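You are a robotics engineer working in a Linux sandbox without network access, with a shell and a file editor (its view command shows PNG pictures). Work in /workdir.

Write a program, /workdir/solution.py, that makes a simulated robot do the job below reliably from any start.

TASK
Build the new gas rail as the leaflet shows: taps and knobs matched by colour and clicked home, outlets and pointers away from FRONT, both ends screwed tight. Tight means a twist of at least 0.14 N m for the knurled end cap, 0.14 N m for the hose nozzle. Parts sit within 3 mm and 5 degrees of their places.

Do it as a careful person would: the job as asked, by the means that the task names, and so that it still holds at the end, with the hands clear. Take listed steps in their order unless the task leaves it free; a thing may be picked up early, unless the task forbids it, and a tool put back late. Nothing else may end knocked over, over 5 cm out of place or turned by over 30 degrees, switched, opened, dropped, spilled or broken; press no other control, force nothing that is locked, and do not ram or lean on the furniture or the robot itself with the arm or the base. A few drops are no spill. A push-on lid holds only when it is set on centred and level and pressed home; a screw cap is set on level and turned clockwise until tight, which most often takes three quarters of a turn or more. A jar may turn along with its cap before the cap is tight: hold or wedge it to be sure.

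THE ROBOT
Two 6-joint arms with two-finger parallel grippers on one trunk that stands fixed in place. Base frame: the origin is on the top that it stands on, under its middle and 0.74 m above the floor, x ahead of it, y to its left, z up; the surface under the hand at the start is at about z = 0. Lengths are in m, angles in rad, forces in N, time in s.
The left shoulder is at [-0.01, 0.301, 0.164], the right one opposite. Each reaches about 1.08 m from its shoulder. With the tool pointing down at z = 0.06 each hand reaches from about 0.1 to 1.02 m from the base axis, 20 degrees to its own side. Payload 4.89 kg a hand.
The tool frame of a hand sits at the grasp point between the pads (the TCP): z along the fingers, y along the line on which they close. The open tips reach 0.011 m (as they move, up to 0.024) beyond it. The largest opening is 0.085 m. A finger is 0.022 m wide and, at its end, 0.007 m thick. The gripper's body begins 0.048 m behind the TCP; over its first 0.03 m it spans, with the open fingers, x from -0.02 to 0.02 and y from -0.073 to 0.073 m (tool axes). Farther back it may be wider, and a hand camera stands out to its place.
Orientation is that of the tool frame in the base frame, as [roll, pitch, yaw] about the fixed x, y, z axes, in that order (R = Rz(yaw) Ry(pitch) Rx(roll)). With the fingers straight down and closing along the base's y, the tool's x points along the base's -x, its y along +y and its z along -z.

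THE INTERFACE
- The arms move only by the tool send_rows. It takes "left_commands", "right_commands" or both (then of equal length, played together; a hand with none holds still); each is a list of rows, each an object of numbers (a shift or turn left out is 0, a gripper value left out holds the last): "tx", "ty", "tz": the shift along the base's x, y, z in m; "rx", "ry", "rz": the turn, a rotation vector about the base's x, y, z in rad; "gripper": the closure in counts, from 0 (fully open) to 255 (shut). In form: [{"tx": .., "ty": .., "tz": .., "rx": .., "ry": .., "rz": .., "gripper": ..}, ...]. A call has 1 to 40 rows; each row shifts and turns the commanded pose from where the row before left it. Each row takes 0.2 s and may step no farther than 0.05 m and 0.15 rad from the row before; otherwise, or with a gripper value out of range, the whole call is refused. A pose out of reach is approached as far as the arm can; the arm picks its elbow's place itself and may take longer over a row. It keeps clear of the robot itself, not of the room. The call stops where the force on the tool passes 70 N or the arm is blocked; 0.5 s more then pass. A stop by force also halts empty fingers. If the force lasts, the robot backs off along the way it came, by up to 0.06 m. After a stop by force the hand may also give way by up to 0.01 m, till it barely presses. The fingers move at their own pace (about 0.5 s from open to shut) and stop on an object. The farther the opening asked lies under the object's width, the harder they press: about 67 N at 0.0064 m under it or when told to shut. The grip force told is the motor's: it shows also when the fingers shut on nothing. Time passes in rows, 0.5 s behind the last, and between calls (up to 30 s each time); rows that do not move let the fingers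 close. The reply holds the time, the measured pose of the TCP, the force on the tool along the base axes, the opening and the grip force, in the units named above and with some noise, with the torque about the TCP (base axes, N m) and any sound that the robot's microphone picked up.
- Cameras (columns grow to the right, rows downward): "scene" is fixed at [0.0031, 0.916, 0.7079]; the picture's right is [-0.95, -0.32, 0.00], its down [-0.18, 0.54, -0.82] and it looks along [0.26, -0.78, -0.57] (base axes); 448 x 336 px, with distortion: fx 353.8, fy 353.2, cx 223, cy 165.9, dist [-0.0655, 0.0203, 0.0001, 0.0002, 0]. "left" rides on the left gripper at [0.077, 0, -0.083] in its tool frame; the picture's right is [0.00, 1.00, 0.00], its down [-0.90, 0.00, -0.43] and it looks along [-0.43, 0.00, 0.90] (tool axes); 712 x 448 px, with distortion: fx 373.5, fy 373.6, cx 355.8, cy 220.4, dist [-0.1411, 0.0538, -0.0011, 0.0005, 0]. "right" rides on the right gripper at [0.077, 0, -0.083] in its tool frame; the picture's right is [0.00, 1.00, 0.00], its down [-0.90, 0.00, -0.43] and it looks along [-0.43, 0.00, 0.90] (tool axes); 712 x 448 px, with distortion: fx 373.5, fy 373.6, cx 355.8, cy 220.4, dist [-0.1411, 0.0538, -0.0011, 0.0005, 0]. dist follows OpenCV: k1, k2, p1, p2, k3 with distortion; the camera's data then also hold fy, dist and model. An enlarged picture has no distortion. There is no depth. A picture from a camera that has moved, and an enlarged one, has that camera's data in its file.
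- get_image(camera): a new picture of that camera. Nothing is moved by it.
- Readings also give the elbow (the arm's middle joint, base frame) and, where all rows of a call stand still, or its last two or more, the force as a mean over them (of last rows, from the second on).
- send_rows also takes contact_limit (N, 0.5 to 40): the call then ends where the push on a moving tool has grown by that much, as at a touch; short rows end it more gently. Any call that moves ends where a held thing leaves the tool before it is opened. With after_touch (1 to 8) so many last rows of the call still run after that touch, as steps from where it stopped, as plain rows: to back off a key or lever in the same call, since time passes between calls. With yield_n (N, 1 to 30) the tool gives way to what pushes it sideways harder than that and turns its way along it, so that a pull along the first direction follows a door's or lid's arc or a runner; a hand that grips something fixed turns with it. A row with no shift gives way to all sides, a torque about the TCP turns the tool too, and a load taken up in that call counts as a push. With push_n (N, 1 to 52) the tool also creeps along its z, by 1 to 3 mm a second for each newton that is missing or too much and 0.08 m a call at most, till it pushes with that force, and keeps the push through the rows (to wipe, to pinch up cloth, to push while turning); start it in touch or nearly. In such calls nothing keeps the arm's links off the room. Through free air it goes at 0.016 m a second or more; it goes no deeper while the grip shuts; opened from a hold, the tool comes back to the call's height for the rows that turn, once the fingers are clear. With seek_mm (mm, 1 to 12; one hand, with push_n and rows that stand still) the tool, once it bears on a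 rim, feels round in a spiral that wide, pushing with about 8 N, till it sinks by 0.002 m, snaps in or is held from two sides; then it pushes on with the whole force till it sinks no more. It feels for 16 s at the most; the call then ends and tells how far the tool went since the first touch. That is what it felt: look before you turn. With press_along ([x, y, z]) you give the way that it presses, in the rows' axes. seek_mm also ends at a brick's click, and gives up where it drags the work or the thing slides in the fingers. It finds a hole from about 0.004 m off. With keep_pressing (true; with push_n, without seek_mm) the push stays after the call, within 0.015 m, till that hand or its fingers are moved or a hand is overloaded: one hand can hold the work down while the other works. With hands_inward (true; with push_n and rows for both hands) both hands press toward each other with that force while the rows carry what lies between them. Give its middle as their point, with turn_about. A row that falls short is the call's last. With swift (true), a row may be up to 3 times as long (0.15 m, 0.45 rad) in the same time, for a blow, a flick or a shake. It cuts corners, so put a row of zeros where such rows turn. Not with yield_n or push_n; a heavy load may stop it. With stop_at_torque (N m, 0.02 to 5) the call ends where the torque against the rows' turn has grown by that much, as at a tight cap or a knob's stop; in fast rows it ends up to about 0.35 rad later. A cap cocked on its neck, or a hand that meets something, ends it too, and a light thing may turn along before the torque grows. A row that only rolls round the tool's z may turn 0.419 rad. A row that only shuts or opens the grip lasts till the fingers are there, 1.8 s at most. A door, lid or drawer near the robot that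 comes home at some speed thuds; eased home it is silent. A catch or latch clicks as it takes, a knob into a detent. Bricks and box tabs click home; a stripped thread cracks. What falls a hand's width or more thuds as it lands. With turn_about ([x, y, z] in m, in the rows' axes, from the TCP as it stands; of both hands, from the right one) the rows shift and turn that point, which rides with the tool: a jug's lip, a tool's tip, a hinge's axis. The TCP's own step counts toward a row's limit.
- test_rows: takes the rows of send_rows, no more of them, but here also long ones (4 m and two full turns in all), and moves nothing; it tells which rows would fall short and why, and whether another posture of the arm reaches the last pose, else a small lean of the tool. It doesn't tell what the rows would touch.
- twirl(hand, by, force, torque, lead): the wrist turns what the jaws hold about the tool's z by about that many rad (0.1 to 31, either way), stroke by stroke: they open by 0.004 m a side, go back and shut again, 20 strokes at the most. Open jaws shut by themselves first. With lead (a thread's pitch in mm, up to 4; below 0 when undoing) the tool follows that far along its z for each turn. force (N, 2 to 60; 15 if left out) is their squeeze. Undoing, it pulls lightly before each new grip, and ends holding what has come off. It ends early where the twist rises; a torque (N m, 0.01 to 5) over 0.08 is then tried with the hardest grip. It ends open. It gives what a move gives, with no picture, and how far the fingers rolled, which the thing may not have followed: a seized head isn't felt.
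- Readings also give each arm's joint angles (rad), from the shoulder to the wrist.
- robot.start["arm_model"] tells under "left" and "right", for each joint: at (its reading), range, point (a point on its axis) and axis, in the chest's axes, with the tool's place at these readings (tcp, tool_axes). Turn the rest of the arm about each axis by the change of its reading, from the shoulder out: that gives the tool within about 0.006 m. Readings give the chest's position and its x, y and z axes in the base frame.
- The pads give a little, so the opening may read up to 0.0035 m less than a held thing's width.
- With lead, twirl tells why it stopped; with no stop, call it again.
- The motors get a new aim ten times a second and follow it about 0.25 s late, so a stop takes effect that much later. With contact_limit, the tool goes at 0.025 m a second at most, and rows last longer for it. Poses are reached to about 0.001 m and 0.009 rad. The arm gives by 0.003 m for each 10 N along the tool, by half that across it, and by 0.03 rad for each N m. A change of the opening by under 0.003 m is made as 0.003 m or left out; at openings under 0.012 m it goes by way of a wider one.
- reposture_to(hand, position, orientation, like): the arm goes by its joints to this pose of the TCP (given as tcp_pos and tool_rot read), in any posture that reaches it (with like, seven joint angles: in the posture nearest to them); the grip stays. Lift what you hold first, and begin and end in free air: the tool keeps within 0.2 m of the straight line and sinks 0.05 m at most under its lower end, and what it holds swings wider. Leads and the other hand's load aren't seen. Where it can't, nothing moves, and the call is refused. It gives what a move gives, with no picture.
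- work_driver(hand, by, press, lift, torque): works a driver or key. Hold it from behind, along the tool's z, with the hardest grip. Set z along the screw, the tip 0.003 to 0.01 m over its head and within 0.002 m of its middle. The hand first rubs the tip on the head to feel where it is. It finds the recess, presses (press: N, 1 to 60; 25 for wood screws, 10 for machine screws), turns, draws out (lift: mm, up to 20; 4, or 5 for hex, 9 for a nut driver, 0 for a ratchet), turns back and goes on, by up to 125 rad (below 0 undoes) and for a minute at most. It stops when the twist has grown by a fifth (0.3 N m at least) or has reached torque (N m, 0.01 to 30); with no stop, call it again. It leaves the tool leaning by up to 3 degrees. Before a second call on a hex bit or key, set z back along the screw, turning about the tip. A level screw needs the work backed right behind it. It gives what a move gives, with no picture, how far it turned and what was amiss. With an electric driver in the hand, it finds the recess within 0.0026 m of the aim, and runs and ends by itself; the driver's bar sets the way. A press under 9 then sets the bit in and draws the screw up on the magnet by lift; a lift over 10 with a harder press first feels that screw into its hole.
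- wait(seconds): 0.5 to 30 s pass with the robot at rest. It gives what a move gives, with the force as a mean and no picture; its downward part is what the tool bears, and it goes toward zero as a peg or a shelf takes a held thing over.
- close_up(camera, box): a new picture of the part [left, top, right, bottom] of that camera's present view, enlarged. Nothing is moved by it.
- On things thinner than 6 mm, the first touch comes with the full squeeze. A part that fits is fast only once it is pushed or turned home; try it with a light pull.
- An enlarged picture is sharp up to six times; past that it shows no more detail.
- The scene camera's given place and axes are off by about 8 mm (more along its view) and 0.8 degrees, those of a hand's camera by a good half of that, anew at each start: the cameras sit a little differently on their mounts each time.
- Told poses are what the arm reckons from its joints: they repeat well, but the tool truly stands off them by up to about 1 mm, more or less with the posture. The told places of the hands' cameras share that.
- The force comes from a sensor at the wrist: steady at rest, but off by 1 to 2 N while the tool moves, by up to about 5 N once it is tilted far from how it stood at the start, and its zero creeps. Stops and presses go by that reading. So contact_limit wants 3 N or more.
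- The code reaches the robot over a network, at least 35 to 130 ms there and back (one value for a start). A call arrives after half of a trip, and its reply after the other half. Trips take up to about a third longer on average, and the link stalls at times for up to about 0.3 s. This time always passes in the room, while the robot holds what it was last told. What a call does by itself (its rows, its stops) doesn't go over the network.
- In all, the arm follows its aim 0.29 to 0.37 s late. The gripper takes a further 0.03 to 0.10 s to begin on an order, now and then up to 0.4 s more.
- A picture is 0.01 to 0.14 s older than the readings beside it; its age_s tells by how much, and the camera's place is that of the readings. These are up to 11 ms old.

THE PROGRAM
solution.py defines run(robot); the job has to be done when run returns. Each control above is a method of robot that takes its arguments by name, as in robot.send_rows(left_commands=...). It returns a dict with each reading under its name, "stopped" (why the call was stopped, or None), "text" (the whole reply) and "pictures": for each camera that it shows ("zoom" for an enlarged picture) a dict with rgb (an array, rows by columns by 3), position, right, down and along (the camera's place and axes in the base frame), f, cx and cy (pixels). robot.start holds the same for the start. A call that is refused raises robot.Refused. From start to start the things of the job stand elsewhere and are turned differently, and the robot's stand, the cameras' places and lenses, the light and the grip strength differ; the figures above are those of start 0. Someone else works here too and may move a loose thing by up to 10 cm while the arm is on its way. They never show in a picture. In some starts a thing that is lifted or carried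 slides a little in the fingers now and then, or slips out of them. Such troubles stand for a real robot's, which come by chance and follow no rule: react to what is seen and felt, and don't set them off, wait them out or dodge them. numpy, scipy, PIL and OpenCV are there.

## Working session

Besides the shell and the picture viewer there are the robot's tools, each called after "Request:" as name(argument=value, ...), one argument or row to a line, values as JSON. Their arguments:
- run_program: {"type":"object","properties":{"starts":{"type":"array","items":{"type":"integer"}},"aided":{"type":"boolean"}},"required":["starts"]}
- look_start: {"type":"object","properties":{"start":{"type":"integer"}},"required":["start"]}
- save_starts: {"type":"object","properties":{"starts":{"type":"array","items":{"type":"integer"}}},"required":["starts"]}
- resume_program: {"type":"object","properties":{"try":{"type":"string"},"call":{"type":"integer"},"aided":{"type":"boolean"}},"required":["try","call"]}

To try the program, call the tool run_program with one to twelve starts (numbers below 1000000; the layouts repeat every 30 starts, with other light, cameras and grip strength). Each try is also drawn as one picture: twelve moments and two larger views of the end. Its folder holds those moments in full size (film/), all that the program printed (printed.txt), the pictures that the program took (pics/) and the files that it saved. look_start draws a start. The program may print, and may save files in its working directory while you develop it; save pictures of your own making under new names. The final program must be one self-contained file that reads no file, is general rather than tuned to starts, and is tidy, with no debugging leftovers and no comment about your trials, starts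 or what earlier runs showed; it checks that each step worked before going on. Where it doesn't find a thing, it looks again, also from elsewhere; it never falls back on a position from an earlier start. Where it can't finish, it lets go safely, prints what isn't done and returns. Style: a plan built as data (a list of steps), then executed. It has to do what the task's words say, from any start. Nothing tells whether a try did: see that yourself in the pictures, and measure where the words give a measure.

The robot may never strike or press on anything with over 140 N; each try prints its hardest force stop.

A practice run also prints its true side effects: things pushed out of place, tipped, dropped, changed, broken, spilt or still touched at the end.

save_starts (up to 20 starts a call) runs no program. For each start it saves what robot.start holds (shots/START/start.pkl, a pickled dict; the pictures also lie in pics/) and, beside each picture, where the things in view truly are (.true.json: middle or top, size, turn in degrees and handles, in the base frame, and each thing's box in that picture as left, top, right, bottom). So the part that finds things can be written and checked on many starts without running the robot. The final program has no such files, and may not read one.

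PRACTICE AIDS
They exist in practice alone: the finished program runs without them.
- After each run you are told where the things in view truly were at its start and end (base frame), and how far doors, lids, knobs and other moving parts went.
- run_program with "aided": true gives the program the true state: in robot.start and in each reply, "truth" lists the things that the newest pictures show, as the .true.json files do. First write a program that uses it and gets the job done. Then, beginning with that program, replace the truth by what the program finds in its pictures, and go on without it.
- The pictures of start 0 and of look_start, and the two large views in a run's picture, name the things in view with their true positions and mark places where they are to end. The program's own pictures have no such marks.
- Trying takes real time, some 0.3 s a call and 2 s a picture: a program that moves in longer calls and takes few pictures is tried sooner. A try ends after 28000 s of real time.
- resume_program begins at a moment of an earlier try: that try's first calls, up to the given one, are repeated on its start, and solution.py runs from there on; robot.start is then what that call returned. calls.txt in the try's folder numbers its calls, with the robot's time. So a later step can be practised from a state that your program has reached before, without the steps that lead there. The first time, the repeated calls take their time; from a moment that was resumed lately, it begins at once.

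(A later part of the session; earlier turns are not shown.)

Request:
run_program(
  starts=[60,62,65,70,73,76,79,81,82,85,86,87],
)

```text
start 60: the program ran to its end; ended at 754 s after 567 calls; force stops 0; side effects: none; picture: runs/022_start60/film.png
truly, at the start (base frame, m): ignition switch middle [0.51, -0.181, 0.018], turned -104.0 degrees; ignition switch middle [0.341, -0.13, 0.018], turned 61.0 degrees; ignition switch middle [0.073, -0.208, 0.006], turned -154.0 degrees; small gas tap middle [0.442, 0.338, 0.047], turned 0.0 degrees; small control knob middle [0.442, -0.24, 0.025], turned -70.0 degrees; medium gas tap middle [0.362, 0.338, 0.047], turned 0.0 degrees; medium control knob middle [0.362, -0.24, 0.025], turned -125.0 degrees; large gas tap middle [0.282, 0.338, 0.047], turned 0.0 degrees; large control knob middle [0.282, -0.24, 0.025], turned -80.0 degrees; knurled end cap middle [0.436, 0.454, 0.023], turned 124.0 degrees; hose nozzle middle [0.512, 0.194, 0.026], turned -52.0 degrees; orange t-shirt middle [0.368, -0.428, 0.036], its own corners (two of the hem, then the upper outer ends) [[0.372, -0.507, 0.005], [0.364, -0.435, 0.005], [0.466, -0.379, 0.005], [0.291, -0.483, 0.005]], the middle of its top edge [0.391, -0.344, 0.009], 21% lying open; washing basket middle [0.377, -0.431, 0.04], turned 0.0 degrees; checked tea towel middle [0.405, 0.62, 0.021], its own corners [[0.261, 0.62, 0.001], [0.417, 0.556, 0.001], [0.503, 0.685, 0.001], [0.367, 0.663, 0.004]], 22% lying open; gas rail leaflet middle [0.651, 0.299, 0.133], turned -91.0 degrees
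truly, at the end (base frame, m): ignition switch middle [0.372, 0.081, 0.114], turned -90.0 degrees; ignition switch middle [0.372, 0.155, 0.114], turned 45.0 degrees; small gas tap middle [0.38, 0.155, 0.103], turned -90.0 degrees; small control knob middle [0.372, 0.155, 0.135], turned -90.0 degrees; medium gas tap middle [0.38, 0.08, 0.103], turned -90.0 degrees; medium control knob middle [0.372, 0.08, 0.135], turned -90.0 degrees; large gas tap middle [0.38, 0.005, 0.103], turned -90.0 degrees; large control knob middle [0.372, 0.005, 0.135], turned -90.0 degrees; knurled end cap middle [0.372, 0.22, 0.085], turned 97.0 degrees; hose nozzle middle [0.372, -0.06, 0.099], turned 169.0 degrees
Setback: the fingers did not close on the hose nozzle
The gas rail is built.

start 62: the program ran to its end; ended at 608 s after 447 calls; force stops 0; side effects: none; picture: runs/022_start62/film.png
truly, at the start (base frame, m): ignition switch middle [0.416, 0.086, 0.018], turned -107.0 degrees; ignition switch middle [0.247, -0.123, 0.018], turned 86.0 degrees; ignition switch middle [0.153, -0.123, 0.014], turned 95.0 degrees; small gas tap middle [0.392, 0.338, 0.047], turned 0.0 degrees; small control knob middle [0.396, -0.259, 0.025], turned -164.0 degrees; medium gas tap middle [0.312, 0.338, 0.047], turned 0.0 degrees; medium control knob middle [0.295, -0.259, 0.025], turned 135.0 degrees; large control knob middle [0.232, -0.24, 0.025], turned -80.0 degrees; knurled end cap middle [0.424, 0.257, 0.023], turned -84.0 degrees; hose nozzle middle [0.266, 0.424, 0.026], turned -33.0 degrees; wok hob leaflet middle [0.591, -0.155, 0.133], turned -90.0 degrees; new gas manifold middle [0.322, 0.08, 0.051], turned -90.0 degrees; gas rail work board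 middle [0.322, 0.08, 0.014], turned -90.0 degrees; orange t-shirt middle [0.318, -0.428, 0.036], its own corners (two of the hem, then the upper outer ends) [[0.322, -0.507, 0.005], [0.314, -0.435, 0.005], [0.416, -0.379, 0.005], [0.241, -0.483, 0.005]], the middle of its top edge [0.341, -0.344, 0.009], 21% lying open; washing basket middle [0.327, -0.431, 0.04], turned 0.0 degrees; gas rail leaflet middle [0.601, 0.332, 0.133], turned -90.0 degrees
truly, at the end (base frame, m): ignition switch middle [0.322, 0.155, 0.114], turned -94.0 degrees; ignition switch middle [0.322, 0.081, 0.114], turned 69.0 degrees; ignition switch middle [0.153, -0.12, 0.014], turned 94.0 degrees; small gas tap middle [0.33, 0.155, 0.103], turned -90.0 degrees; small control knob middle [0.396, -0.259, 0.025], turned -164.0 degrees; medium gas tap middle [0.33, 0.08, 0.103], turned -90.0 degrees; medium control knob middle [0.295, -0.259, 0.025], turned 135.0 degrees; large gas tap middle [0.33, 0.005, 0.103], turned -90.0 degrees; large control knob middle [0.232, -0.24, 0.025], turned -80.0 degrees; knurled end cap middle [0.322, 0.22, 0.085], turned -80.0 degrees; hose nozzle middle [0.322, -0.06, 0.099], turned 33.0 degrees; new gas manifold middle [0.322, 0.08, 0.051], turned -90.0 degrees; gas rail work board middle [0.322, 0.08, 0.014], turned -90.0 degrees; orange t-shirt middle [0.318, -0.428, 0.036], its own corners (two of the hem, then the upper outer ends) [[0.322, -0.507, 0.005], [0.314, -0.435, 0.005], [0.416, -0.379, 0.005], [0.241, -0.483, 0.005]], the middle of its top edge [0.341, -0.344, 0.009], 21% lying open; washing basket middle [0.327, -0.431, 0.04], turned 0.0 degrees
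Setback: the green tap slipped out of the fingers
Setback: the right hand has no clear way
Setback: the right arm cannot be parked
Setback: the right hand has no clear way
Setback: the right arm cannot be parked
Setback: the right hand has no clear way
Setback: the right arm cannot be parked
Setback: the right hand has no clear way
Setback: the right arm cannot be parked
Setback: the right hand has no clear way
Setback: the right arm cannot be parked
Setback: the right hand has no clear way
Setback: the right arm cannot be parked
Setback: the right hand has no clear way
Setback: the right arm cannot be parked
Setback: the right arm cannot be parked
Not done: set a switch on the white tap; click on the blue knob; click on the green knob; click on the white knob

start 65: the program ran to its end; ended at 617 s after 504 calls; force stops 0; side effects: none; picture: runs/022_start65/film.png
truly, at the start (base frame, m): ignition switch middle [0.502, -0.067, 0.018], turned 178.0 degrees; ignition switch middle [0.337, -0.175, 0.018], turned -26.0 degrees; ignition switch middle [0.208, -0.21, 0.013], turned 103.0 degrees; small gas tap middle [0.442, 0.288, 0.047], turned 0.0 degrees; small control knob middle [0.46, -0.288, 0.025], turned -10.0 degrees; medium gas tap middle [0.362, 0.288, 0.047], turned 0.0 degrees; medium control knob middle [0.362, -0.29, 0.025], turned -125.0 degrees; large gas tap middle [0.282, 0.288, 0.047], turned 0.0 degrees; large control knob middle [0.282, -0.29, 0.025], turned -80.0 degrees; knurled end cap middle [0.483, 0.173, 0.023], turned -106.0 degrees; hose nozzle middle [0.476, 0.394, 0.026], turned 152.0 degrees; gas rail leaflet middle [0.641, 0.265, 0.133], turned -90.0 degrees; wok hob leaflet middle [0.641, -0.205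, 0.133], turned -90.0 degrees; new gas manifold middle [0.372, 0.03, 0.051], turned -90.0 degrees; orange t-shirt middle [0.368, -0.478, 0.036], its own corners (two of the hem, then the upper outer ends) [[0.372, -0.557, 0.005], [0.364, -0.485, 0.005], [0.466, -0.429, 0.005], [0.291, -0.533, 0.005]], the middle of its top edge [0.391, -0.394, 0.009], 21% lying open; gas rail work board middle [0.372, 0.03, 0.014], turned -90.0 degrees
truly, at the end (base frame, m): ignition switch middle [0.373, 0.031, 0.114], turned 179.0 degrees; ignition switch middle [0.373, 0.106, 0.114], turned 35.0 degrees; ignition switch middle [0.373, -0.045, 0.114], turned 150.0 degrees; small gas tap middle [0.381, 0.105, 0.103], turned -90.0 degrees; small control knob middle [0.373, 0.105, 0.135], turned -90.0 degrees; medium gas tap middle [0.381, 0.03, 0.103], turned -90.0 degrees; medium control knob middle [0.373, 0.03, 0.135], turned -90.0 degrees; large gas tap middle [0.381, -0.045, 0.103], turned -90.0 degrees; large control knob middle [0.373, -0.045, 0.135], turned -90.0 degrees; knurled end cap middle [0.372, 0.17, 0.085], turned -104.0 degrees; hose nozzle middle [0.373, -0.11, 0.099], turned 34.0 degrees
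The gas rail is built.

start 70: the program ran to its end; ended at 691 s after 509 calls; force stops 0; side effects: none; picture: runs/022_start70/film.png
truly, at the start (base frame, m): ignition switch middle [0.436, 0.061, 0.018], turned -116.0 degrees; ignition switch middle [0.293, -0.123, 0.018], turned -110.0 degrees; ignition switch middle [0.194, -0.087, 0.018], turned -114.0 degrees; small gas tap middle [0.392, 0.338, 0.047], turned 0.0 degrees; small control knob middle [0.392, -0.24, 0.025], turned -70.0 degrees; medium gas tap middle [0.312, 0.338, 0.047], turned 0.0 degrees; medium control knob middle [0.312, -0.24, 0.025], turned -125.0 degrees; large gas tap middle [0.232, 0.338, 0.047], turned 0.0 degrees; large control knob middle [0.232, -0.24, 0.025], turned -80.0 degrees; knurled end cap middle [0.326, 0.475, 0.023], turned -92.0 degrees; hose nozzle middle [0.347, 0.392, 0.026], turned -154.0 degrees; wok hob leaflet middle [0.591, -0.155, 0.133], turned -90.0 degrees; gas rail leaflet middle [0.597, 0.285, 0.133], turned -92.0 degrees; new gas manifold middle [0.322, 0.08, 0.051], turned -90.0 degrees; gas rail work board middle [0.322, 0.08, 0.014], turned -90.0 degrees; orange t-shirt middle [0.318, -0.428, 0.036], its own corners (two of the hem, then the upper outer ends) [[0.322, -0.507, 0.005], [0.314, -0.435, 0.005], [0.416, -0.379, 0.005], [0.241, -0.483, 0.005]], the middle of its top edge [0.341, -0.344, 0.009], 21% lying open
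truly, at the end (base frame, m): ignition switch middle [0.321, 0.081, 0.114], turned -101.0 degrees; ignition switch middle [0.321, 0.155, 0.114], turned -125.0 degrees; ignition switch middle [0.321, 0.006, 0.114], turned -115.0 degrees; small gas tap middle [0.33, 0.155, 0.103], turned -90.0 degrees; small control knob middle [0.322, 0.155, 0.135], turned -90.0 degrees; medium gas tap middle [0.329, 0.08, 0.103], turned -90.0 degrees; medium control knob middle [0.321, 0.08, 0.135], turned -90.0 degrees; large gas tap middle [0.329, 0.005, 0.103], turned -89.0 degrees; large control knob middle [0.321, 0.005, 0.135], turned -90.0 degrees; knurled end cap middle [0.322, 0.22, 0.085], turned -86.0 degrees; hose nozzle middle [0.321, -0.06, 0.099], turned -55.0 degrees
The gas rail is built.

start 73: the program ran to its end; ended at 668 s after 526 calls; force stops 0; side effects: none; picture: runs/022_start73/film.png
truly, at the start (base frame, m): ignition switch middle [0.439, 0.131, 0.018], turned 147.0 degrees; ignition switch middle [0.273, -0.071, 0.018], turned 159.0 degrees; ignition switch middle [0.137, -0.163, 0.006], turned -130.0 degrees; small gas tap middle [0.392, 0.388, 0.047], turned 0.0 degrees; small control knob middle [0.402, -0.21, 0.025], turned 141.0 degrees; medium gas tap middle [0.312, 0.388, 0.047], turned 0.0 degrees; medium control knob middle [0.312, -0.19, 0.025], turned -125.0 degrees; large gas tap middle [0.232, 0.388, 0.047], turned 0.0 degrees; large control knob middle [0.232, -0.19, 0.025], turned -80.0 degrees; knurled end cap middle [0.277, 0.44, 0.023], turned 43.0 degrees; hose nozzle middle [0.351, 0.566, 0.014], turned 113.0 degrees; wok hob leaflet middle [0.591, -0.105, 0.133], turned -90.0 degrees; gas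 rail leaflet middle [0.602, 0.381, 0.133], turned -90.0 degrees; orange t-shirt middle [0.318, -0.378, 0.036], its own corners (two of the hem, then the upper outer ends) [[0.322, -0.457, 0.005], [0.314, -0.385, 0.005], [0.416, -0.329, 0.005], [0.241, -0.433, 0.005]], the middle of its top edge [0.341, -0.294, 0.009], 21% lying open; washing basket middle [0.327, -0.381, 0.04], turned 0.0 degrees; new gas manifold middle [0.322, 0.13, 0.051], turned -90.0 degrees
truly, at the end (base frame, m): ignition switch middle [0.322, 0.056, 0.114], turned 147.0 degrees; ignition switch middle [0.321, 0.205, 0.114], turned 145.0 degrees; ignition switch middle [0.322, 0.13, 0.114], turned -71.0 degrees; small gas tap middle [0.329, 0.206, 0.103], turned -89.0 degrees; small control knob middle [0.321, 0.206, 0.135], turned -90.0 degrees; medium gas tap middle [0.33, 0.131, 0.103], turned -89.0 degrees; medium control knob middle [0.322, 0.131, 0.135], turned -90.0 degrees; large gas tap middle [0.33, 0.056, 0.103], turned -90.0 degrees; large control knob middle [0.322, 0.056, 0.135], turned -90.0 degrees; knurled end cap middle [0.321, 0.271, 0.085], turned -7.0 degrees; hose nozzle middle [0.322, -0.009, 0.099], turned -156.0 degrees
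The gas rail is built.

start 76: the program ran to its end; ended at 609 s after 492 calls; force stops 0; side effects: none; picture: runs/022_start76/film.png
truly, at the start (base frame, m): ignition switch middle [0.511, 0.091, 0.018], turned 60.0 degrees; ignition switch middle [0.361, -0.223, 0.018], turned -179.0 degrees; ignition switch middle [0.251, -0.161, 0.018], turned -179.0 degrees; small gas tap middle [0.442, 0.288, 0.047], turned 0.0 degrees; small control knob middle [0.439, -0.309, 0.025], turned 55.0 degrees; medium gas tap middle [0.362, 0.288, 0.047], turned 0.0 degrees; medium control knob middle [0.371, -0.308, 0.025], turned -146.0 degrees; large gas tap middle [0.282, 0.288, 0.047], turned 0.0 degrees; large control knob middle [0.282, -0.29, 0.025], turned -80.0 degrees; knurled end cap middle [0.498, 0.195, 0.023], turned -67.0 degrees; hose nozzle middle [0.368, 0.394, 0.026], turned -144.0 degrees; wok hob leaflet middle [0.641, -0.205, 0.133], turned -90.0 degrees; gas rail leaflet middle [0.649, 0.293, 0.133], turned -90.0 degrees; new gas manifold middle [0.372, 0.03, 0.051], turned -90.0 degrees; gas rail work board middle [0.372, 0.03, 0.014], turned -90.0 degrees; orange t-shirt middle [0.368, -0.478, 0.036], its own corners (two of the hem, then the upper outer ends) [[0.372, -0.557, 0.005], [0.364, -0.485, 0.005], [0.466, -0.429, 0.005], [0.291, -0.533, 0.005]], the middle of its top edge [0.391, -0.394, 0.009], 21% lying open
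truly, at the end (base frame, m): ignition switch middle [0.372, 0.031, 0.114], turned 74.0 degrees; ignition switch middle [0.371, 0.105, 0.114], turned -148.0 degrees; small gas tap middle [0.38, 0.105, 0.103], turned -90.0 degrees; small control knob middle [0.372, 0.105, 0.135], turned -90.0 degrees; medium gas tap middle [0.38, 0.03, 0.103], turned -90.0 degrees; medium control knob middle [0.372, 0.03, 0.135], turned -90.0 degrees; large gas tap middle [0.38, -0.045, 0.103], turned -90.0 degrees; large control knob middle [0.372, -0.045, 0.135], turned -90.0 degrees; knurled end cap middle [0.372, 0.17, 0.085], turned -68.0 degrees; hose nozzle middle [0.371, -0.11, 0.099], turned -42.0 degrees
The gas rail is built.

start 79: the program ran to its end; ended at 674 s after 518 calls; force stops 0; side effects: none; picture: runs/022_start79/film.png
truly, at the start (base frame, m): ignition switch middle [0.404, 0.007, 0.018], turned 135.0 degrees; ignition switch middle [0.227, -0.028, 0.018], turned -45.0 degrees; ignition switch middle [0.205, -0.132, 0.018], turned 118.0 degrees; small gas tap middle [0.392, 0.388, 0.047], turned 0.0 degrees; small control knob middle [0.392, -0.19, 0.025], turned -70.0 degrees; medium gas tap middle [0.312, 0.388, 0.047], turned 0.0 degrees; medium control knob middle [0.312, -0.19, 0.025], turned -125.0 degrees; large gas tap middle [0.232, 0.388, 0.047], turned 0.0 degrees; large control knob middle [0.232, -0.19, 0.025], turned -80.0 degrees; knurled end cap middle [0.382, 0.558, 0.013], turned 6.0 degrees; hose nozzle middle [0.437, 0.305, 0.026], turned 121.0 degrees; gas rail leaflet middle [0.6, 0.358, 0.133], turned -91.0 degrees; new gas manifold middle [0.322, 0.13, 0.051], turned -90.0 degrees; orange t-shirt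 middle [0.318, -0.378, 0.036], its own corners (two of the hem, then the upper outer ends) [[0.322, -0.457, 0.005], [0.314, -0.385, 0.005], [0.416, -0.329, 0.005], [0.241, -0.433, 0.005]], the middle of its top edge [0.341, -0.294, 0.009], 21% lying open; wok hob leaflet middle [0.591, -0.105, 0.133], turned -90.0 degrees; washing basket middle [0.327, -0.381, 0.04], turned 0.0 degrees
truly, at the end (base frame, m): ignition switch middle [0.322, 0.205, 0.114], turned 91.0 degrees; ignition switch middle [0.322, 0.129, 0.114], turned -28.0 degrees; small gas tap middle [0.33, 0.205, 0.103], turned -90.0 degrees; small control knob middle [0.322, 0.205, 0.135], turned -90.0 degrees; medium gas tap middle [0.33, 0.13, 0.103], turned -90.0 degrees; medium control knob middle [0.322, 0.13, 0.135], turned -90.0 degrees; large gas tap middle [0.33, 0.055, 0.103], turned -89.0 degrees; large control knob middle [0.322, 0.055, 0.135], turned -90.0 degrees; knurled end cap middle [0.322, 0.27, 0.085], turned -47.0 degrees; hose nozzle middle [0.322, -0.01, 0.099], turned -102.0 degrees
The gas rail is built.

start 81: the program ran to its end; ended at 778 s after 692 calls; force stops 0; side effects: none; picture: runs/022_start81/film.png
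truly, at the start (base frame, m): ignition switch middle [0.415, -0.046, 0.018], turned -50.0 degrees; ignition switch middle [0.229, -0.218, 0.018], turned 11.0 degrees; ignition switch middle [0.177, -0.32, 0.018], turned 96.0 degrees; small control knob middle [0.404, -0.385, 0.025], turned -98.0 degrees; medium control knob middle [0.312, -0.39, 0.025], turned -125.0 degrees; large gas tap middle [0.232, 0.188, 0.047], turned 0.0 degrees; large control knob middle [0.232, -0.39, 0.025], turned -80.0 degrees; knurled end cap middle [0.221, 0.312, 0.023], turned -107.0 degrees; hose nozzle middle [0.442, 0.216, 0.026], turned -33.0 degrees; gas rail leaflet middle [0.591, 0.165, 0.133], turned -90.0 degrees; wok hob leaflet middle [0.591, -0.305, 0.133], turned -90.0 degrees; new gas manifold middle [0.322, -0.07, 0.051], turned -90.0 degrees; orange t-shirt middle [0.318, -0.578, 0.036], its own corners (two of the hem, then the upper outer ends) [[0.323, -0.657, 0.005], [0.314, -0.585, 0.005], [0.416, -0.529, 0.005], [0.241, -0.633, 0.005]], the middle of its top edge [0.341, -0.494, 0.009], 21% lying open; washing basket middle [0.327, -0.581, 0.04], turned 0.0 degrees; gas rail work board middle [0.322, -0.07, 0.014], turned -90.0 degrees
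truly, at the end (base frame, m): ignition switch middle [0.323, 0.005, 0.114], turned -36.0 degrees; ignition switch middle [0.322, -0.07, 0.114], turned -19.0 degrees; ignition switch middle [0.322, -0.145, 0.114], turned 171.0 degrees; small gas tap middle [0.33, 0.005, 0.103], turned -91.0 degrees; small control knob middle [0.322, 0.005, 0.135], turned -90.0 degrees; medium gas tap middle [0.33, -0.07, 0.103], turned -91.0 degrees; medium control knob middle [0.322, -0.07, 0.135], turned -91.0 degrees; large gas tap middle [0.33, -0.145, 0.103], turned -91.0 degrees; large control knob middle [0.322, -0.145, 0.135], turned -90.0 degrees; knurled end cap middle [0.322, 0.07, 0.085], turned -131.0 degrees; hose nozzle middle [0.322, -0.21, 0.099], turned 76.0 degrees
Setback: the end cap is not seen in the fingers
The gas rail is built.

start 82: the program ran to its end; ended at 916 s after 683 calls; force stops 0; side effects: none; picture: runs/022_start82/film.png
truly, at the start (base frame, m): ignition switch middle [0.417, 0.014, 0.018], turned 163.0 degrees; ignition switch middle [0.31, -0.084, 0.018], turned 98.0 degrees; ignition switch middle [0.153, -0.224, 0.011], turned -142.0 degrees; small gas tap middle [0.392, 0.388, 0.047], turned 0.0 degrees; small control knob middle [0.401, -0.199, 0.025], turned -52.0 degrees; medium gas tap middle [0.312, 0.388, 0.047], turned 0.0 degrees; medium control knob middle [0.312, -0.19, 0.025], turned -125.0 degrees; large gas tap middle [0.232, 0.388, 0.047], turned 0.0 degrees; large control knob middle [0.232, -0.19, 0.025], turned -80.0 degrees; knurled end cap middle [0.333, 0.524, 0.023], turned 8.0 degrees; hose nozzle middle [0.433, 0.466, 0.026], turned 180.0 degrees; wok hob leaflet middle [0.591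, -0.105, 0.133], turned -90.0 degrees; gas rail leaflet middle [0.595, 0.364, 0.133], turned -91.0 degrees; orange t-shirt middle [0.318, -0.378, 0.036], its own corners (two of the hem, then the upper outer ends) [[0.322, -0.457, 0.005], [0.314, -0.385, 0.005], [0.416, -0.329, 0.005], [0.241, -0.433, 0.005]], the middle of its top edge [0.341, -0.294, 0.009], 21% lying open; new gas manifold middle [0.322, 0.13, 0.051], turned -90.0 degrees; washing basket middle [0.327, -0.381, 0.04], turned 0.0 degrees
truly, at the end (base frame, m): ignition switch middle [0.322, 0.131, 0.114], turned -180.0 degrees; ignition switch middle [0.321, 0.205, 0.114], turned 144.0 degrees; ignition switch middle [0.152, -0.224, 0.011], turned -143.0 degrees; small gas tap middle [0.329, 0.205, 0.103], turned -90.0 degrees; small control knob middle [0.401, -0.199, 0.025], turned -52.0 degrees; medium gas tap middle [0.329, 0.13, 0.103], turned -90.0 degrees; medium control knob middle [0.312, -0.19, 0.025], turned -125.0 degrees; large gas tap middle [0.33, 0.055, 0.103], turned -90.0 degrees; large control knob middle [0.232, -0.19, 0.025], turned -80.0 degrees; knurled end cap middle [0.321, 0.27, 0.085], turned -36.0 degrees; hose nozzle middle [0.322, -0.01, 0.099], turned -87.0 degrees
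Setback: the blue tap slipped out of the fingers
Setback: the blue tap slipped out of the fingers
Setback: there is no way to take the ignition switch
Setback: there is no way to take the ignition switch
Setback: there is no way to take the ignition switch
Setback: there is no way to take the ignition switch
Setback: there is no way to take the ignition switch
Setback: there is no way to take the ignition switch
Setback: there is no way to take the ignition switch
Not done: set a switch on the white tap; click on the blue knob; click on the green knob; click on the white knob

start 85: the program ran to its end; ended at 814 s after 633 calls; force stops 0; side effects: none; picture: runs/022_start85/film.png
truly, at the start (base frame, m): ignition switch middle [0.499, -0.292, 0.018], turned 4.0 degrees; ignition switch middle [0.362, -0.2, 0.018], turned -90.0 degrees; ignition switch middle [0.241, -0.158, 0.018], turned -112.0 degrees; small gas tap middle [0.442, 0.288, 0.047], turned 0.0 degrees; small control knob middle [0.45, -0.277, 0.025], turned -101.0 degrees; medium gas tap middle [0.362, 0.288, 0.047], turned 0.0 degrees; medium control knob middle [0.362, -0.29, 0.025], turned -125.0 degrees; large gas tap middle [0.282, 0.288, 0.047], turned 0.0 degrees; large control knob middle [0.282, -0.29, 0.025], turned -80.0 degrees; knurled end cap middle [0.465, 0.454, 0.013], turned -3.0 degrees; hose nozzle middle [0.472, 0.191, 0.026], turned -174.0 degrees; new gas manifold middle [0.372, 0.03, 0.051], turned -90.0 degrees; orange t-shirt middle [0.368, -0.478, 0.036], its own corners (two of the hem, then the upper outer ends) [[0.372, -0.557, 0.005], [0.364, -0.485, 0.005], [0.466, -0.429, 0.005], [0.291, -0.533, 0.005]], the middle of its top edge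 [0.391, -0.394, 0.009], 21% lying open; washing basket middle [0.377, -0.481, 0.04], turned 0.0 degrees; gas rail work board middle [0.372, 0.03, 0.014], turned -90.0 degrees; wok hob leaflet middle [0.641, -0.205, 0.133], turned -90.0 degrees
truly, at the end (base frame, m): ignition switch middle [0.372, 0.105, 0.114], turned 3.0 degrees; ignition switch middle [0.372, 0.03, 0.114], turned -61.0 degrees; small gas tap middle [0.38, 0.105, 0.103], turned -90.0 degrees; small control knob middle [0.372, 0.105, 0.135], turned -90.0 degrees; medium gas tap middle [0.38, 0.03, 0.103], turned -90.0 degrees; medium control knob middle [0.372, 0.03, 0.135], turned -90.0 degrees; large gas tap middle [0.38, -0.045, 0.103], turned -90.0 degrees; large control knob middle [0.372, -0.045, 0.135], turned -90.0 degrees; knurled end cap middle [0.372, 0.17, 0.085], turned -30.0 degrees; hose nozzle middle [0.372, -0.11, 0.099], turned 16.0 degrees
The gas rail is built.

start 86: the program ran to its end; ended at 620 s after 501 calls; force stops 0; side effects: none; picture: runs/022_start86/film.png
truly, at the start (base frame, m): ignition switch middle [0.486, -0.267, 0.018], turned -4.0 degrees; ignition switch middle [0.225, -0.222, 0.018], turned 10.0 degrees; ignition switch middle [0.211, -0.352, 0.014], turned 157.0 degrees; small gas tap middle [0.442, 0.188, 0.047], turned 0.0 degrees; small control knob middle [0.442, -0.39, 0.025], turned -70.0 degrees; medium gas tap middle [0.362, 0.188, 0.047], turned 0.0 degrees; medium control knob middle [0.362, -0.39, 0.025], turned -125.0 degrees; large gas tap middle [0.282, 0.188, 0.047], turned 0.0 degrees; large control knob middle [0.282, -0.39, 0.025], turned -80.0 degrees; knurled end cap middle [0.308, 0.312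, 0.023], turned 114.0 degrees; hose nozzle middle [0.464, 0.063, 0.026], turned -168.0 degrees; orange t-shirt middle [0.368, -0.578, 0.036], its own corners (two of the hem, then the upper outer ends) [[0.373, -0.657, 0.005], [0.364, -0.585, 0.005], [0.466, -0.529, 0.005], [0.291, -0.633, 0.005]], the middle of its top edge [0.391, -0.494, 0.009], 21% lying open; washing basket middle [0.377, -0.581, 0.04], turned 0.0 degrees; wok hob leaflet middle [0.641, -0.305, 0.133], turned -90.0 degrees; new gas manifold middle [0.372, -0.07, 0.051], turned -90.0 degrees; gas rail work board middle [0.372, -0.07, 0.014], turned -90.0 degrees
truly, at the end (base frame, m): ignition switch middle [0.372, 0.005, 0.114], turned 12.0 degrees; ignition switch middle [0.372, -0.07, 0.114], turned 25.0 degrees; small gas tap middle [0.379, 0.005, 0.103], turned -90.0 degrees; small control knob middle [0.371, 0.005, 0.135], turned -90.0 degrees; medium gas tap middle [0.38, -0.07, 0.103], turned -90.0 degrees; medium control knob middle [0.372, -0.07, 0.135], turned -90.0 degrees; large gas tap middle [0.38, -0.145, 0.103], turned -90.0 degrees; large control knob middle [0.372, -0.145, 0.135], turned -90.0 degrees; knurled end cap middle [0.371, 0.07, 0.085], turned 74.0 degrees; hose nozzle middle [0.372, -0.21, 0.099], turned 50.0 degrees
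The gas rail is built.

start 87: the program ran to its end; ended at 631 s after 500 calls; force stops 0; side effects: none; picture: runs/022_start87/film.png
truly, at the start (base frame, m): ignition switch middle [0.332, -0.33, 0.018], turned -88.0 degrees; ignition switch middle [0.205, -0.113, 0.018], turned -162.0 degrees; ignition switch middle [0.23, -0.178, 0.018], turned 32.0 degrees; small gas tap middle [0.392, 0.288, 0.047], turned 0.0 degrees; small control knob middle [0.382, -0.282, 0.025], turned 74.0 degrees; medium gas tap middle [0.312, 0.288, 0.047], turned 0.0 degrees; medium control knob middle [0.3, -0.28, 0.025], turned 173.0 degrees; large gas tap middle [0.232, 0.288, 0.047], turned 0.0 degrees; large control knob middle [0.232, -0.29, 0.025], turned -80.0 degrees; knurled end cap middle [0.319, 0.414, 0.023], turned 99.0 degrees; hose nozzle middle [0.406, 0.172, 0.026], turned -77.0 degrees; gas rail leaflet middle [0.593, 0.274, 0.133], turned -89.0 degrees; checked tea towel middle [0.355, 0.57, 0.021], its own corners [[0.211, 0.57, 0.001], [0.367, 0.506, 0.001], [0.453, 0.635, 0.001], [0.317, 0.613, 0.004]], 22% lying open; orange t-shirt middle [0.318, -0.478, 0.036], its own corners (two of the hem, then the upper outer ends) [[0.322, -0.557, 0.005], [0.314, -0.485, 0.005], [0.416, -0.429, 0.005], [0.241, -0.533, 0.005]], the middle of its top edge [0.341, -0.394, 0.009], 21% lying open; washing basket middle [0.327, -0.481, 0.04], turned 0.0 degrees
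truly, at the end (base frame, m): ignition switch middle [0.322, 0.03, 0.114], turned -29.0 degrees; ignition switch middle [0.322, 0.105, 0.114], turned -133.0 degrees; ignition switch middle [0.322, -0.045, 0.114], turned 47.0 degrees; small gas tap middle [0.329, 0.105, 0.103], turned -90.0 degrees; small control knob middle [0.321, 0.105, 0.135], turned -90.0 degrees; medium gas tap middle [0.33, 0.03, 0.103], turned -90.0 degrees; medium control knob middle [0.322, 0.03, 0.135], turned -90.0 degrees; large gas tap middle [0.33, -0.045, 0.103], turned -90.0 degrees; large control knob middle [0.322, -0.045, 0.135], turned -90.0 degrees; knurled end cap middle [0.321, 0.17, 0.085], turned 73.0 degrees; hose nozzle middle [0.322, -0.11, 0.099], turned 96.0 degrees
The gas rail is built.
```

```bash
cd /workdir; cp solution.py fallback_v1.py; python t_plan.py 0 22 2; ls -d runs/*start22 runs/*start52 runs/*start2 runs/*start32; tail -45 runs/022_start62/calls.txt | tr '\n' ';'; ls runs/022_start62/pics | tail -12; grep -A1 "== 22\b" layouts.txt | cut -c1-900
```

```text
22 5 nozzle:l c2.3 l20 s70 g16 TILT | tap:l c1.8 l0 s0 g16  | switch:l c1.7 l10 s16 g16 
2 6 nozzle:l c2.5 l30 s60 g16  | tap:r c1.5 l0 s0 g16  | switch:r c3.0 l0 s90 g16 TILT
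runs/013_start2
runs/013_start22
runs/015_start2
runs/016_start2
runs/019_start32
403 544.5 s get_image;404 545.0 s close_up;405 545.7 s test_rows;406 545.8 s test_rows;407 548.8 s send_rows;408 548.9 s close_up;409 550.0 s test_rows;410 550.1 s test_rows;411 551.9 s send_rows;412 554.2 s send_rows;413 556.5 s send_rows;414 556.6 s test_rows;415 558.2 s send_rows;416 561.0 s send_rows;417 561.2 s get_image;418 561.6 s close_up;419 563.1 s send_rows;420 564.3 s send_rows;421 568.3 s send_rows;422 569.3 s send_rows;423 570.3 s send_rows;424 571.3 s send_rows;425 572.5 s send_rows;426 572.6 s test_rows;427 573.8 s send_rows;428 575.4 s send_rows;429 575.5 s get_image;430 576.0 s close_up;431 580.0 s test_rows;432 580.3 s test_rows;433 581.9 s send_rows;434 585.2 s send_rows;435 585.4 s close_up;436 586.7 s test_rows;437 586.8 s test_rows;438 588.6 s send_rows;439 591.8 s send_rows;440 594.2 s send_rows;441 595.6 s send_rows;442 596.7 s test_rows;443 599.3 s send_rows;444 602.3 s send_rows;445 605.6 s send_rows;446 606.6 s send_rows;447 607.8 s send_rows;452_zoom.json
452_zoom.png
461_right.json
461_right.png
462_zoom.json
462_zoom.png
474_right.json
474_right.png
475_zoom.json
475_zoom.png
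480_zoom.json
480_zoom.png
== 22 [0.39, 0.6571, 0.4077] [0.6125, -0.3261, 0.3168] [0.0001, 0.0001, 0.164]
   ignition switch [0.31,-0.084,0.018] y98.0 t0; ignition switch [0.153,-0.224,0.011] y-142.0 t26; small tap [0.392,0.388,0.047] y0.0 t0; small knob [0.401,-0.199,0.025] y-52.0 t0; medium tap [0.312,0.388,0.047] y0.0 t0; medium knob [0.312,-0.19,0.025] y-125.0 t0; large tap [0.232,0.388,0.047] y0.0 t0; large knob [0.232,-0.19,0.025] y-80.0 t0; knurled end cap [0.333,0.524,0.023] y8.0 t0; hose nozzle [0.433,0.466,0.026] y180.0 t90; wok hob leaflet [0.591,-0.105,0.133] y-90.0 t0; checked tea towel [0.355,0.67,0.021] yNone tNone; orange t-shirt [0.318,-0.378,0.036] yNone tNone; washing basket [0.327,-0.381,0.04] y0.0 t0ls: cannot access 'runs/*start52': No such file or directory
```

View /workdir/runs/022_start62/film.png

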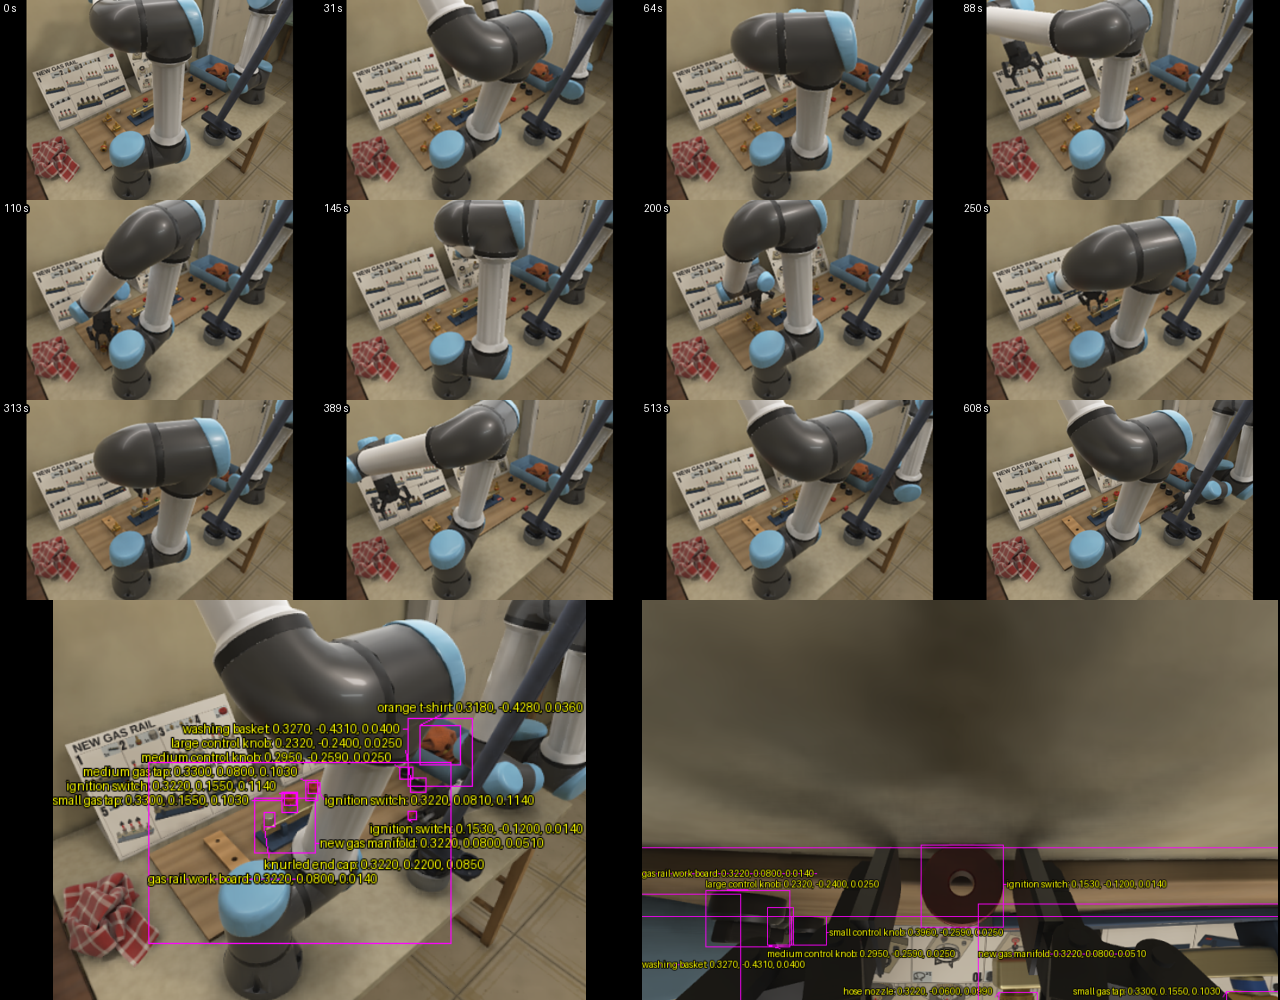

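```bash
cd /workdir; awk '{print $4}' runs/022_start82/calls.txt | tail -190 | uniq -c | awk '{printf "%s×%s ", $2,$1}'; echo; cat t_ped.py; grep -h oracle runs/02[01]*/log.txt | cut -d' ' -f4- | sed 's/[0-9.]\+/N/g' | cut -c1-170 | sort | uniq -c | sort -rn | head -5
```

```text
get_image×1 close_up×1 test_rows×1 send_rows×1 test_rows×6 send_rows×1 get_image×1 close_up×6 test_rows×1 send_rows×1 get_image×1 close_up×1 test_rows×1 send_rows×1 close_up×1 test_rows×1 send_rows×1 close_up×1 test_rows×2 send_rows×1 close_up×1 test_rows×6 send_rows×1 get_image×1 close_up×2 test_rows×1 send_rows×1 get_image×1 close_up×1 test_rows×1 send_rows×1 close_up×1 test_rows×1 send_rows×1 close_up×1 test_rows×2 send_rows×1 close_up×1 test_rows×6 send_rows×1 get_image×1 close_up×5 test_rows×1 send_rows×1 get_image×1 close_up×1 test_rows×1 send_rows×1 close_up×1 test_rows×1 send_rows×1 close_up×1 test_rows×2 send_rows×1 close_up×1 test_rows×6 send_rows×1 get_image×1 close_up×4 test_rows×1 send_rows×1 get_image×1 close_up×1 test_rows×1 send_rows×1 close_up×1 test_rows×1 send_rows×1 close_up×1 test_rows×2 send_rows×1 close_up×1 test_rows×14 send_rows×1 get_image×1 close_up×4 test_rows×1 send_rows×1 get_image×1 close_up×1 test_rows×1 send_rows×1 close_up×1 test_rows×1 send_rows×1 close_up×1 test_rows×2 send_rows×1 close_up×1 test_rows×4 send_rows×1 get_image×1 close_up×4 test_rows×1 send_rows×1 get_image×1 close_up×1 test_rows×1 send_rows×1 close_up×1 test_rows×1 send_rows×1 close_up×1 test_rows×2 send_rows×1 close_up×1 test_rows×14 send_rows×1 get_image×1 close_up×5 test_rows×1 send_rows×1 
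from t_plan import *
job,M=world(26); print(M,[a.base for a in job.arms.values()],job.arms['right'].pivots, job.arms['right'].limits)
job.loose=[t for t in job.loose if t.kind.family=='knob']
for st in PLAN[2:9]: job.filled.append(st.subject)
th=Thing(SWITCH,frame([.1612,-.4184,0])); job.loose.append(th)
ob=job.obstacles(but=th)
for g in grips(job.arms.values(),th,ob,job.arm):
    z=g.tool[:3,2]; print(g.arm.side,f'{g.cost:.1f} lean {angle(z,-Z)/DEG:.0f} to {np.arctan2(z[1],z[0])/DEG:.0f} cam {np.arctan2(g.tool[1,0],g.tool[0,0])/DEG:.0f}',g.tool[:3,3]*1e3,g.opening)
ways=holds(th,SWITCH.handles[0]); import collections
print(collections.Counter(round(angle(w[1][:3,2],-Z)/DEG) for w in ways))
for arm in job.arms.values():
    tools=np.array([w[1] for w in ways]); j,l=arm.solve(tools); room=ob.room(*arm.balls(j,.046),2.5*MM)
    lean=np.array([round(angle(t[:3,2],-Z)/DEG) for t in tools])
    for a in np.unique(lean): print(arm.side,a,(l[lean==a]>.1).sum(),(room[lean==a]>0).sum(),((l>.1)&(room>0))[lean==a].sum())
arm=job.arms['left']; j,l=arm.solve(tools); C,Rr=arm.balls(j,.046)
for a in (30,40,50):
  for cam in (0,180):
    sel=[i for i,t in enumerate(tools) if lean[i]==a and t[0,2]<0 and abs(t[1,2])<.01 and (t[0,0]>0)==(cam==0)]
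    best=None
    for i in sel:
        reach=np.float32(C[i])@ob.fan.T-(Rr+2.5e-3)[:,None]
        gap=(reach[None]-ob.extents[:,None]).max(2)
        if best is None or gap.min()>best[0]: best=(gap.min(),np.unravel_index(gap.argmin(),gap.shape),i,[(k,round(float(g)*1e3,1),int(gap[k].argmin())) for k,g in enumerate(gap.min(1)) if g<.003])
    print(a,cam,len(sel),best[3],tools[best[2]][:3,3]*1e3,'leeway',l[best[2]],len(ob.extents))
print(len(hand_balls(.046)))
     68    oracle left hand would fall short: row N, N, N, N (row N: the arm would meet the other arm; short by N m and N rad; no clear posture reaches the last pose from here)
     60    oracle left hand would fall short: row N, N, N (row N: the arm would meet the other arm; short by N m and N rad; no clear posture reaches the last pose from here; it d
     30    oracle right hand would fall short: row N, N, N (row N: the arm would meet the other arm; short by N m and N rad; no clear posture reaches the last pose from here; it 
     26    oracle left hand would fall short: row N, N, N (row N: the arm would meet the other arm; short by N m and N rad; no clear posture reaches the last pose from here)
     23    oracle left hand would fall short: row N, N, N, N, N (row N: the arm would meet the other arm; short by N m and N rad; no clear posture reaches the last pose from here
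```

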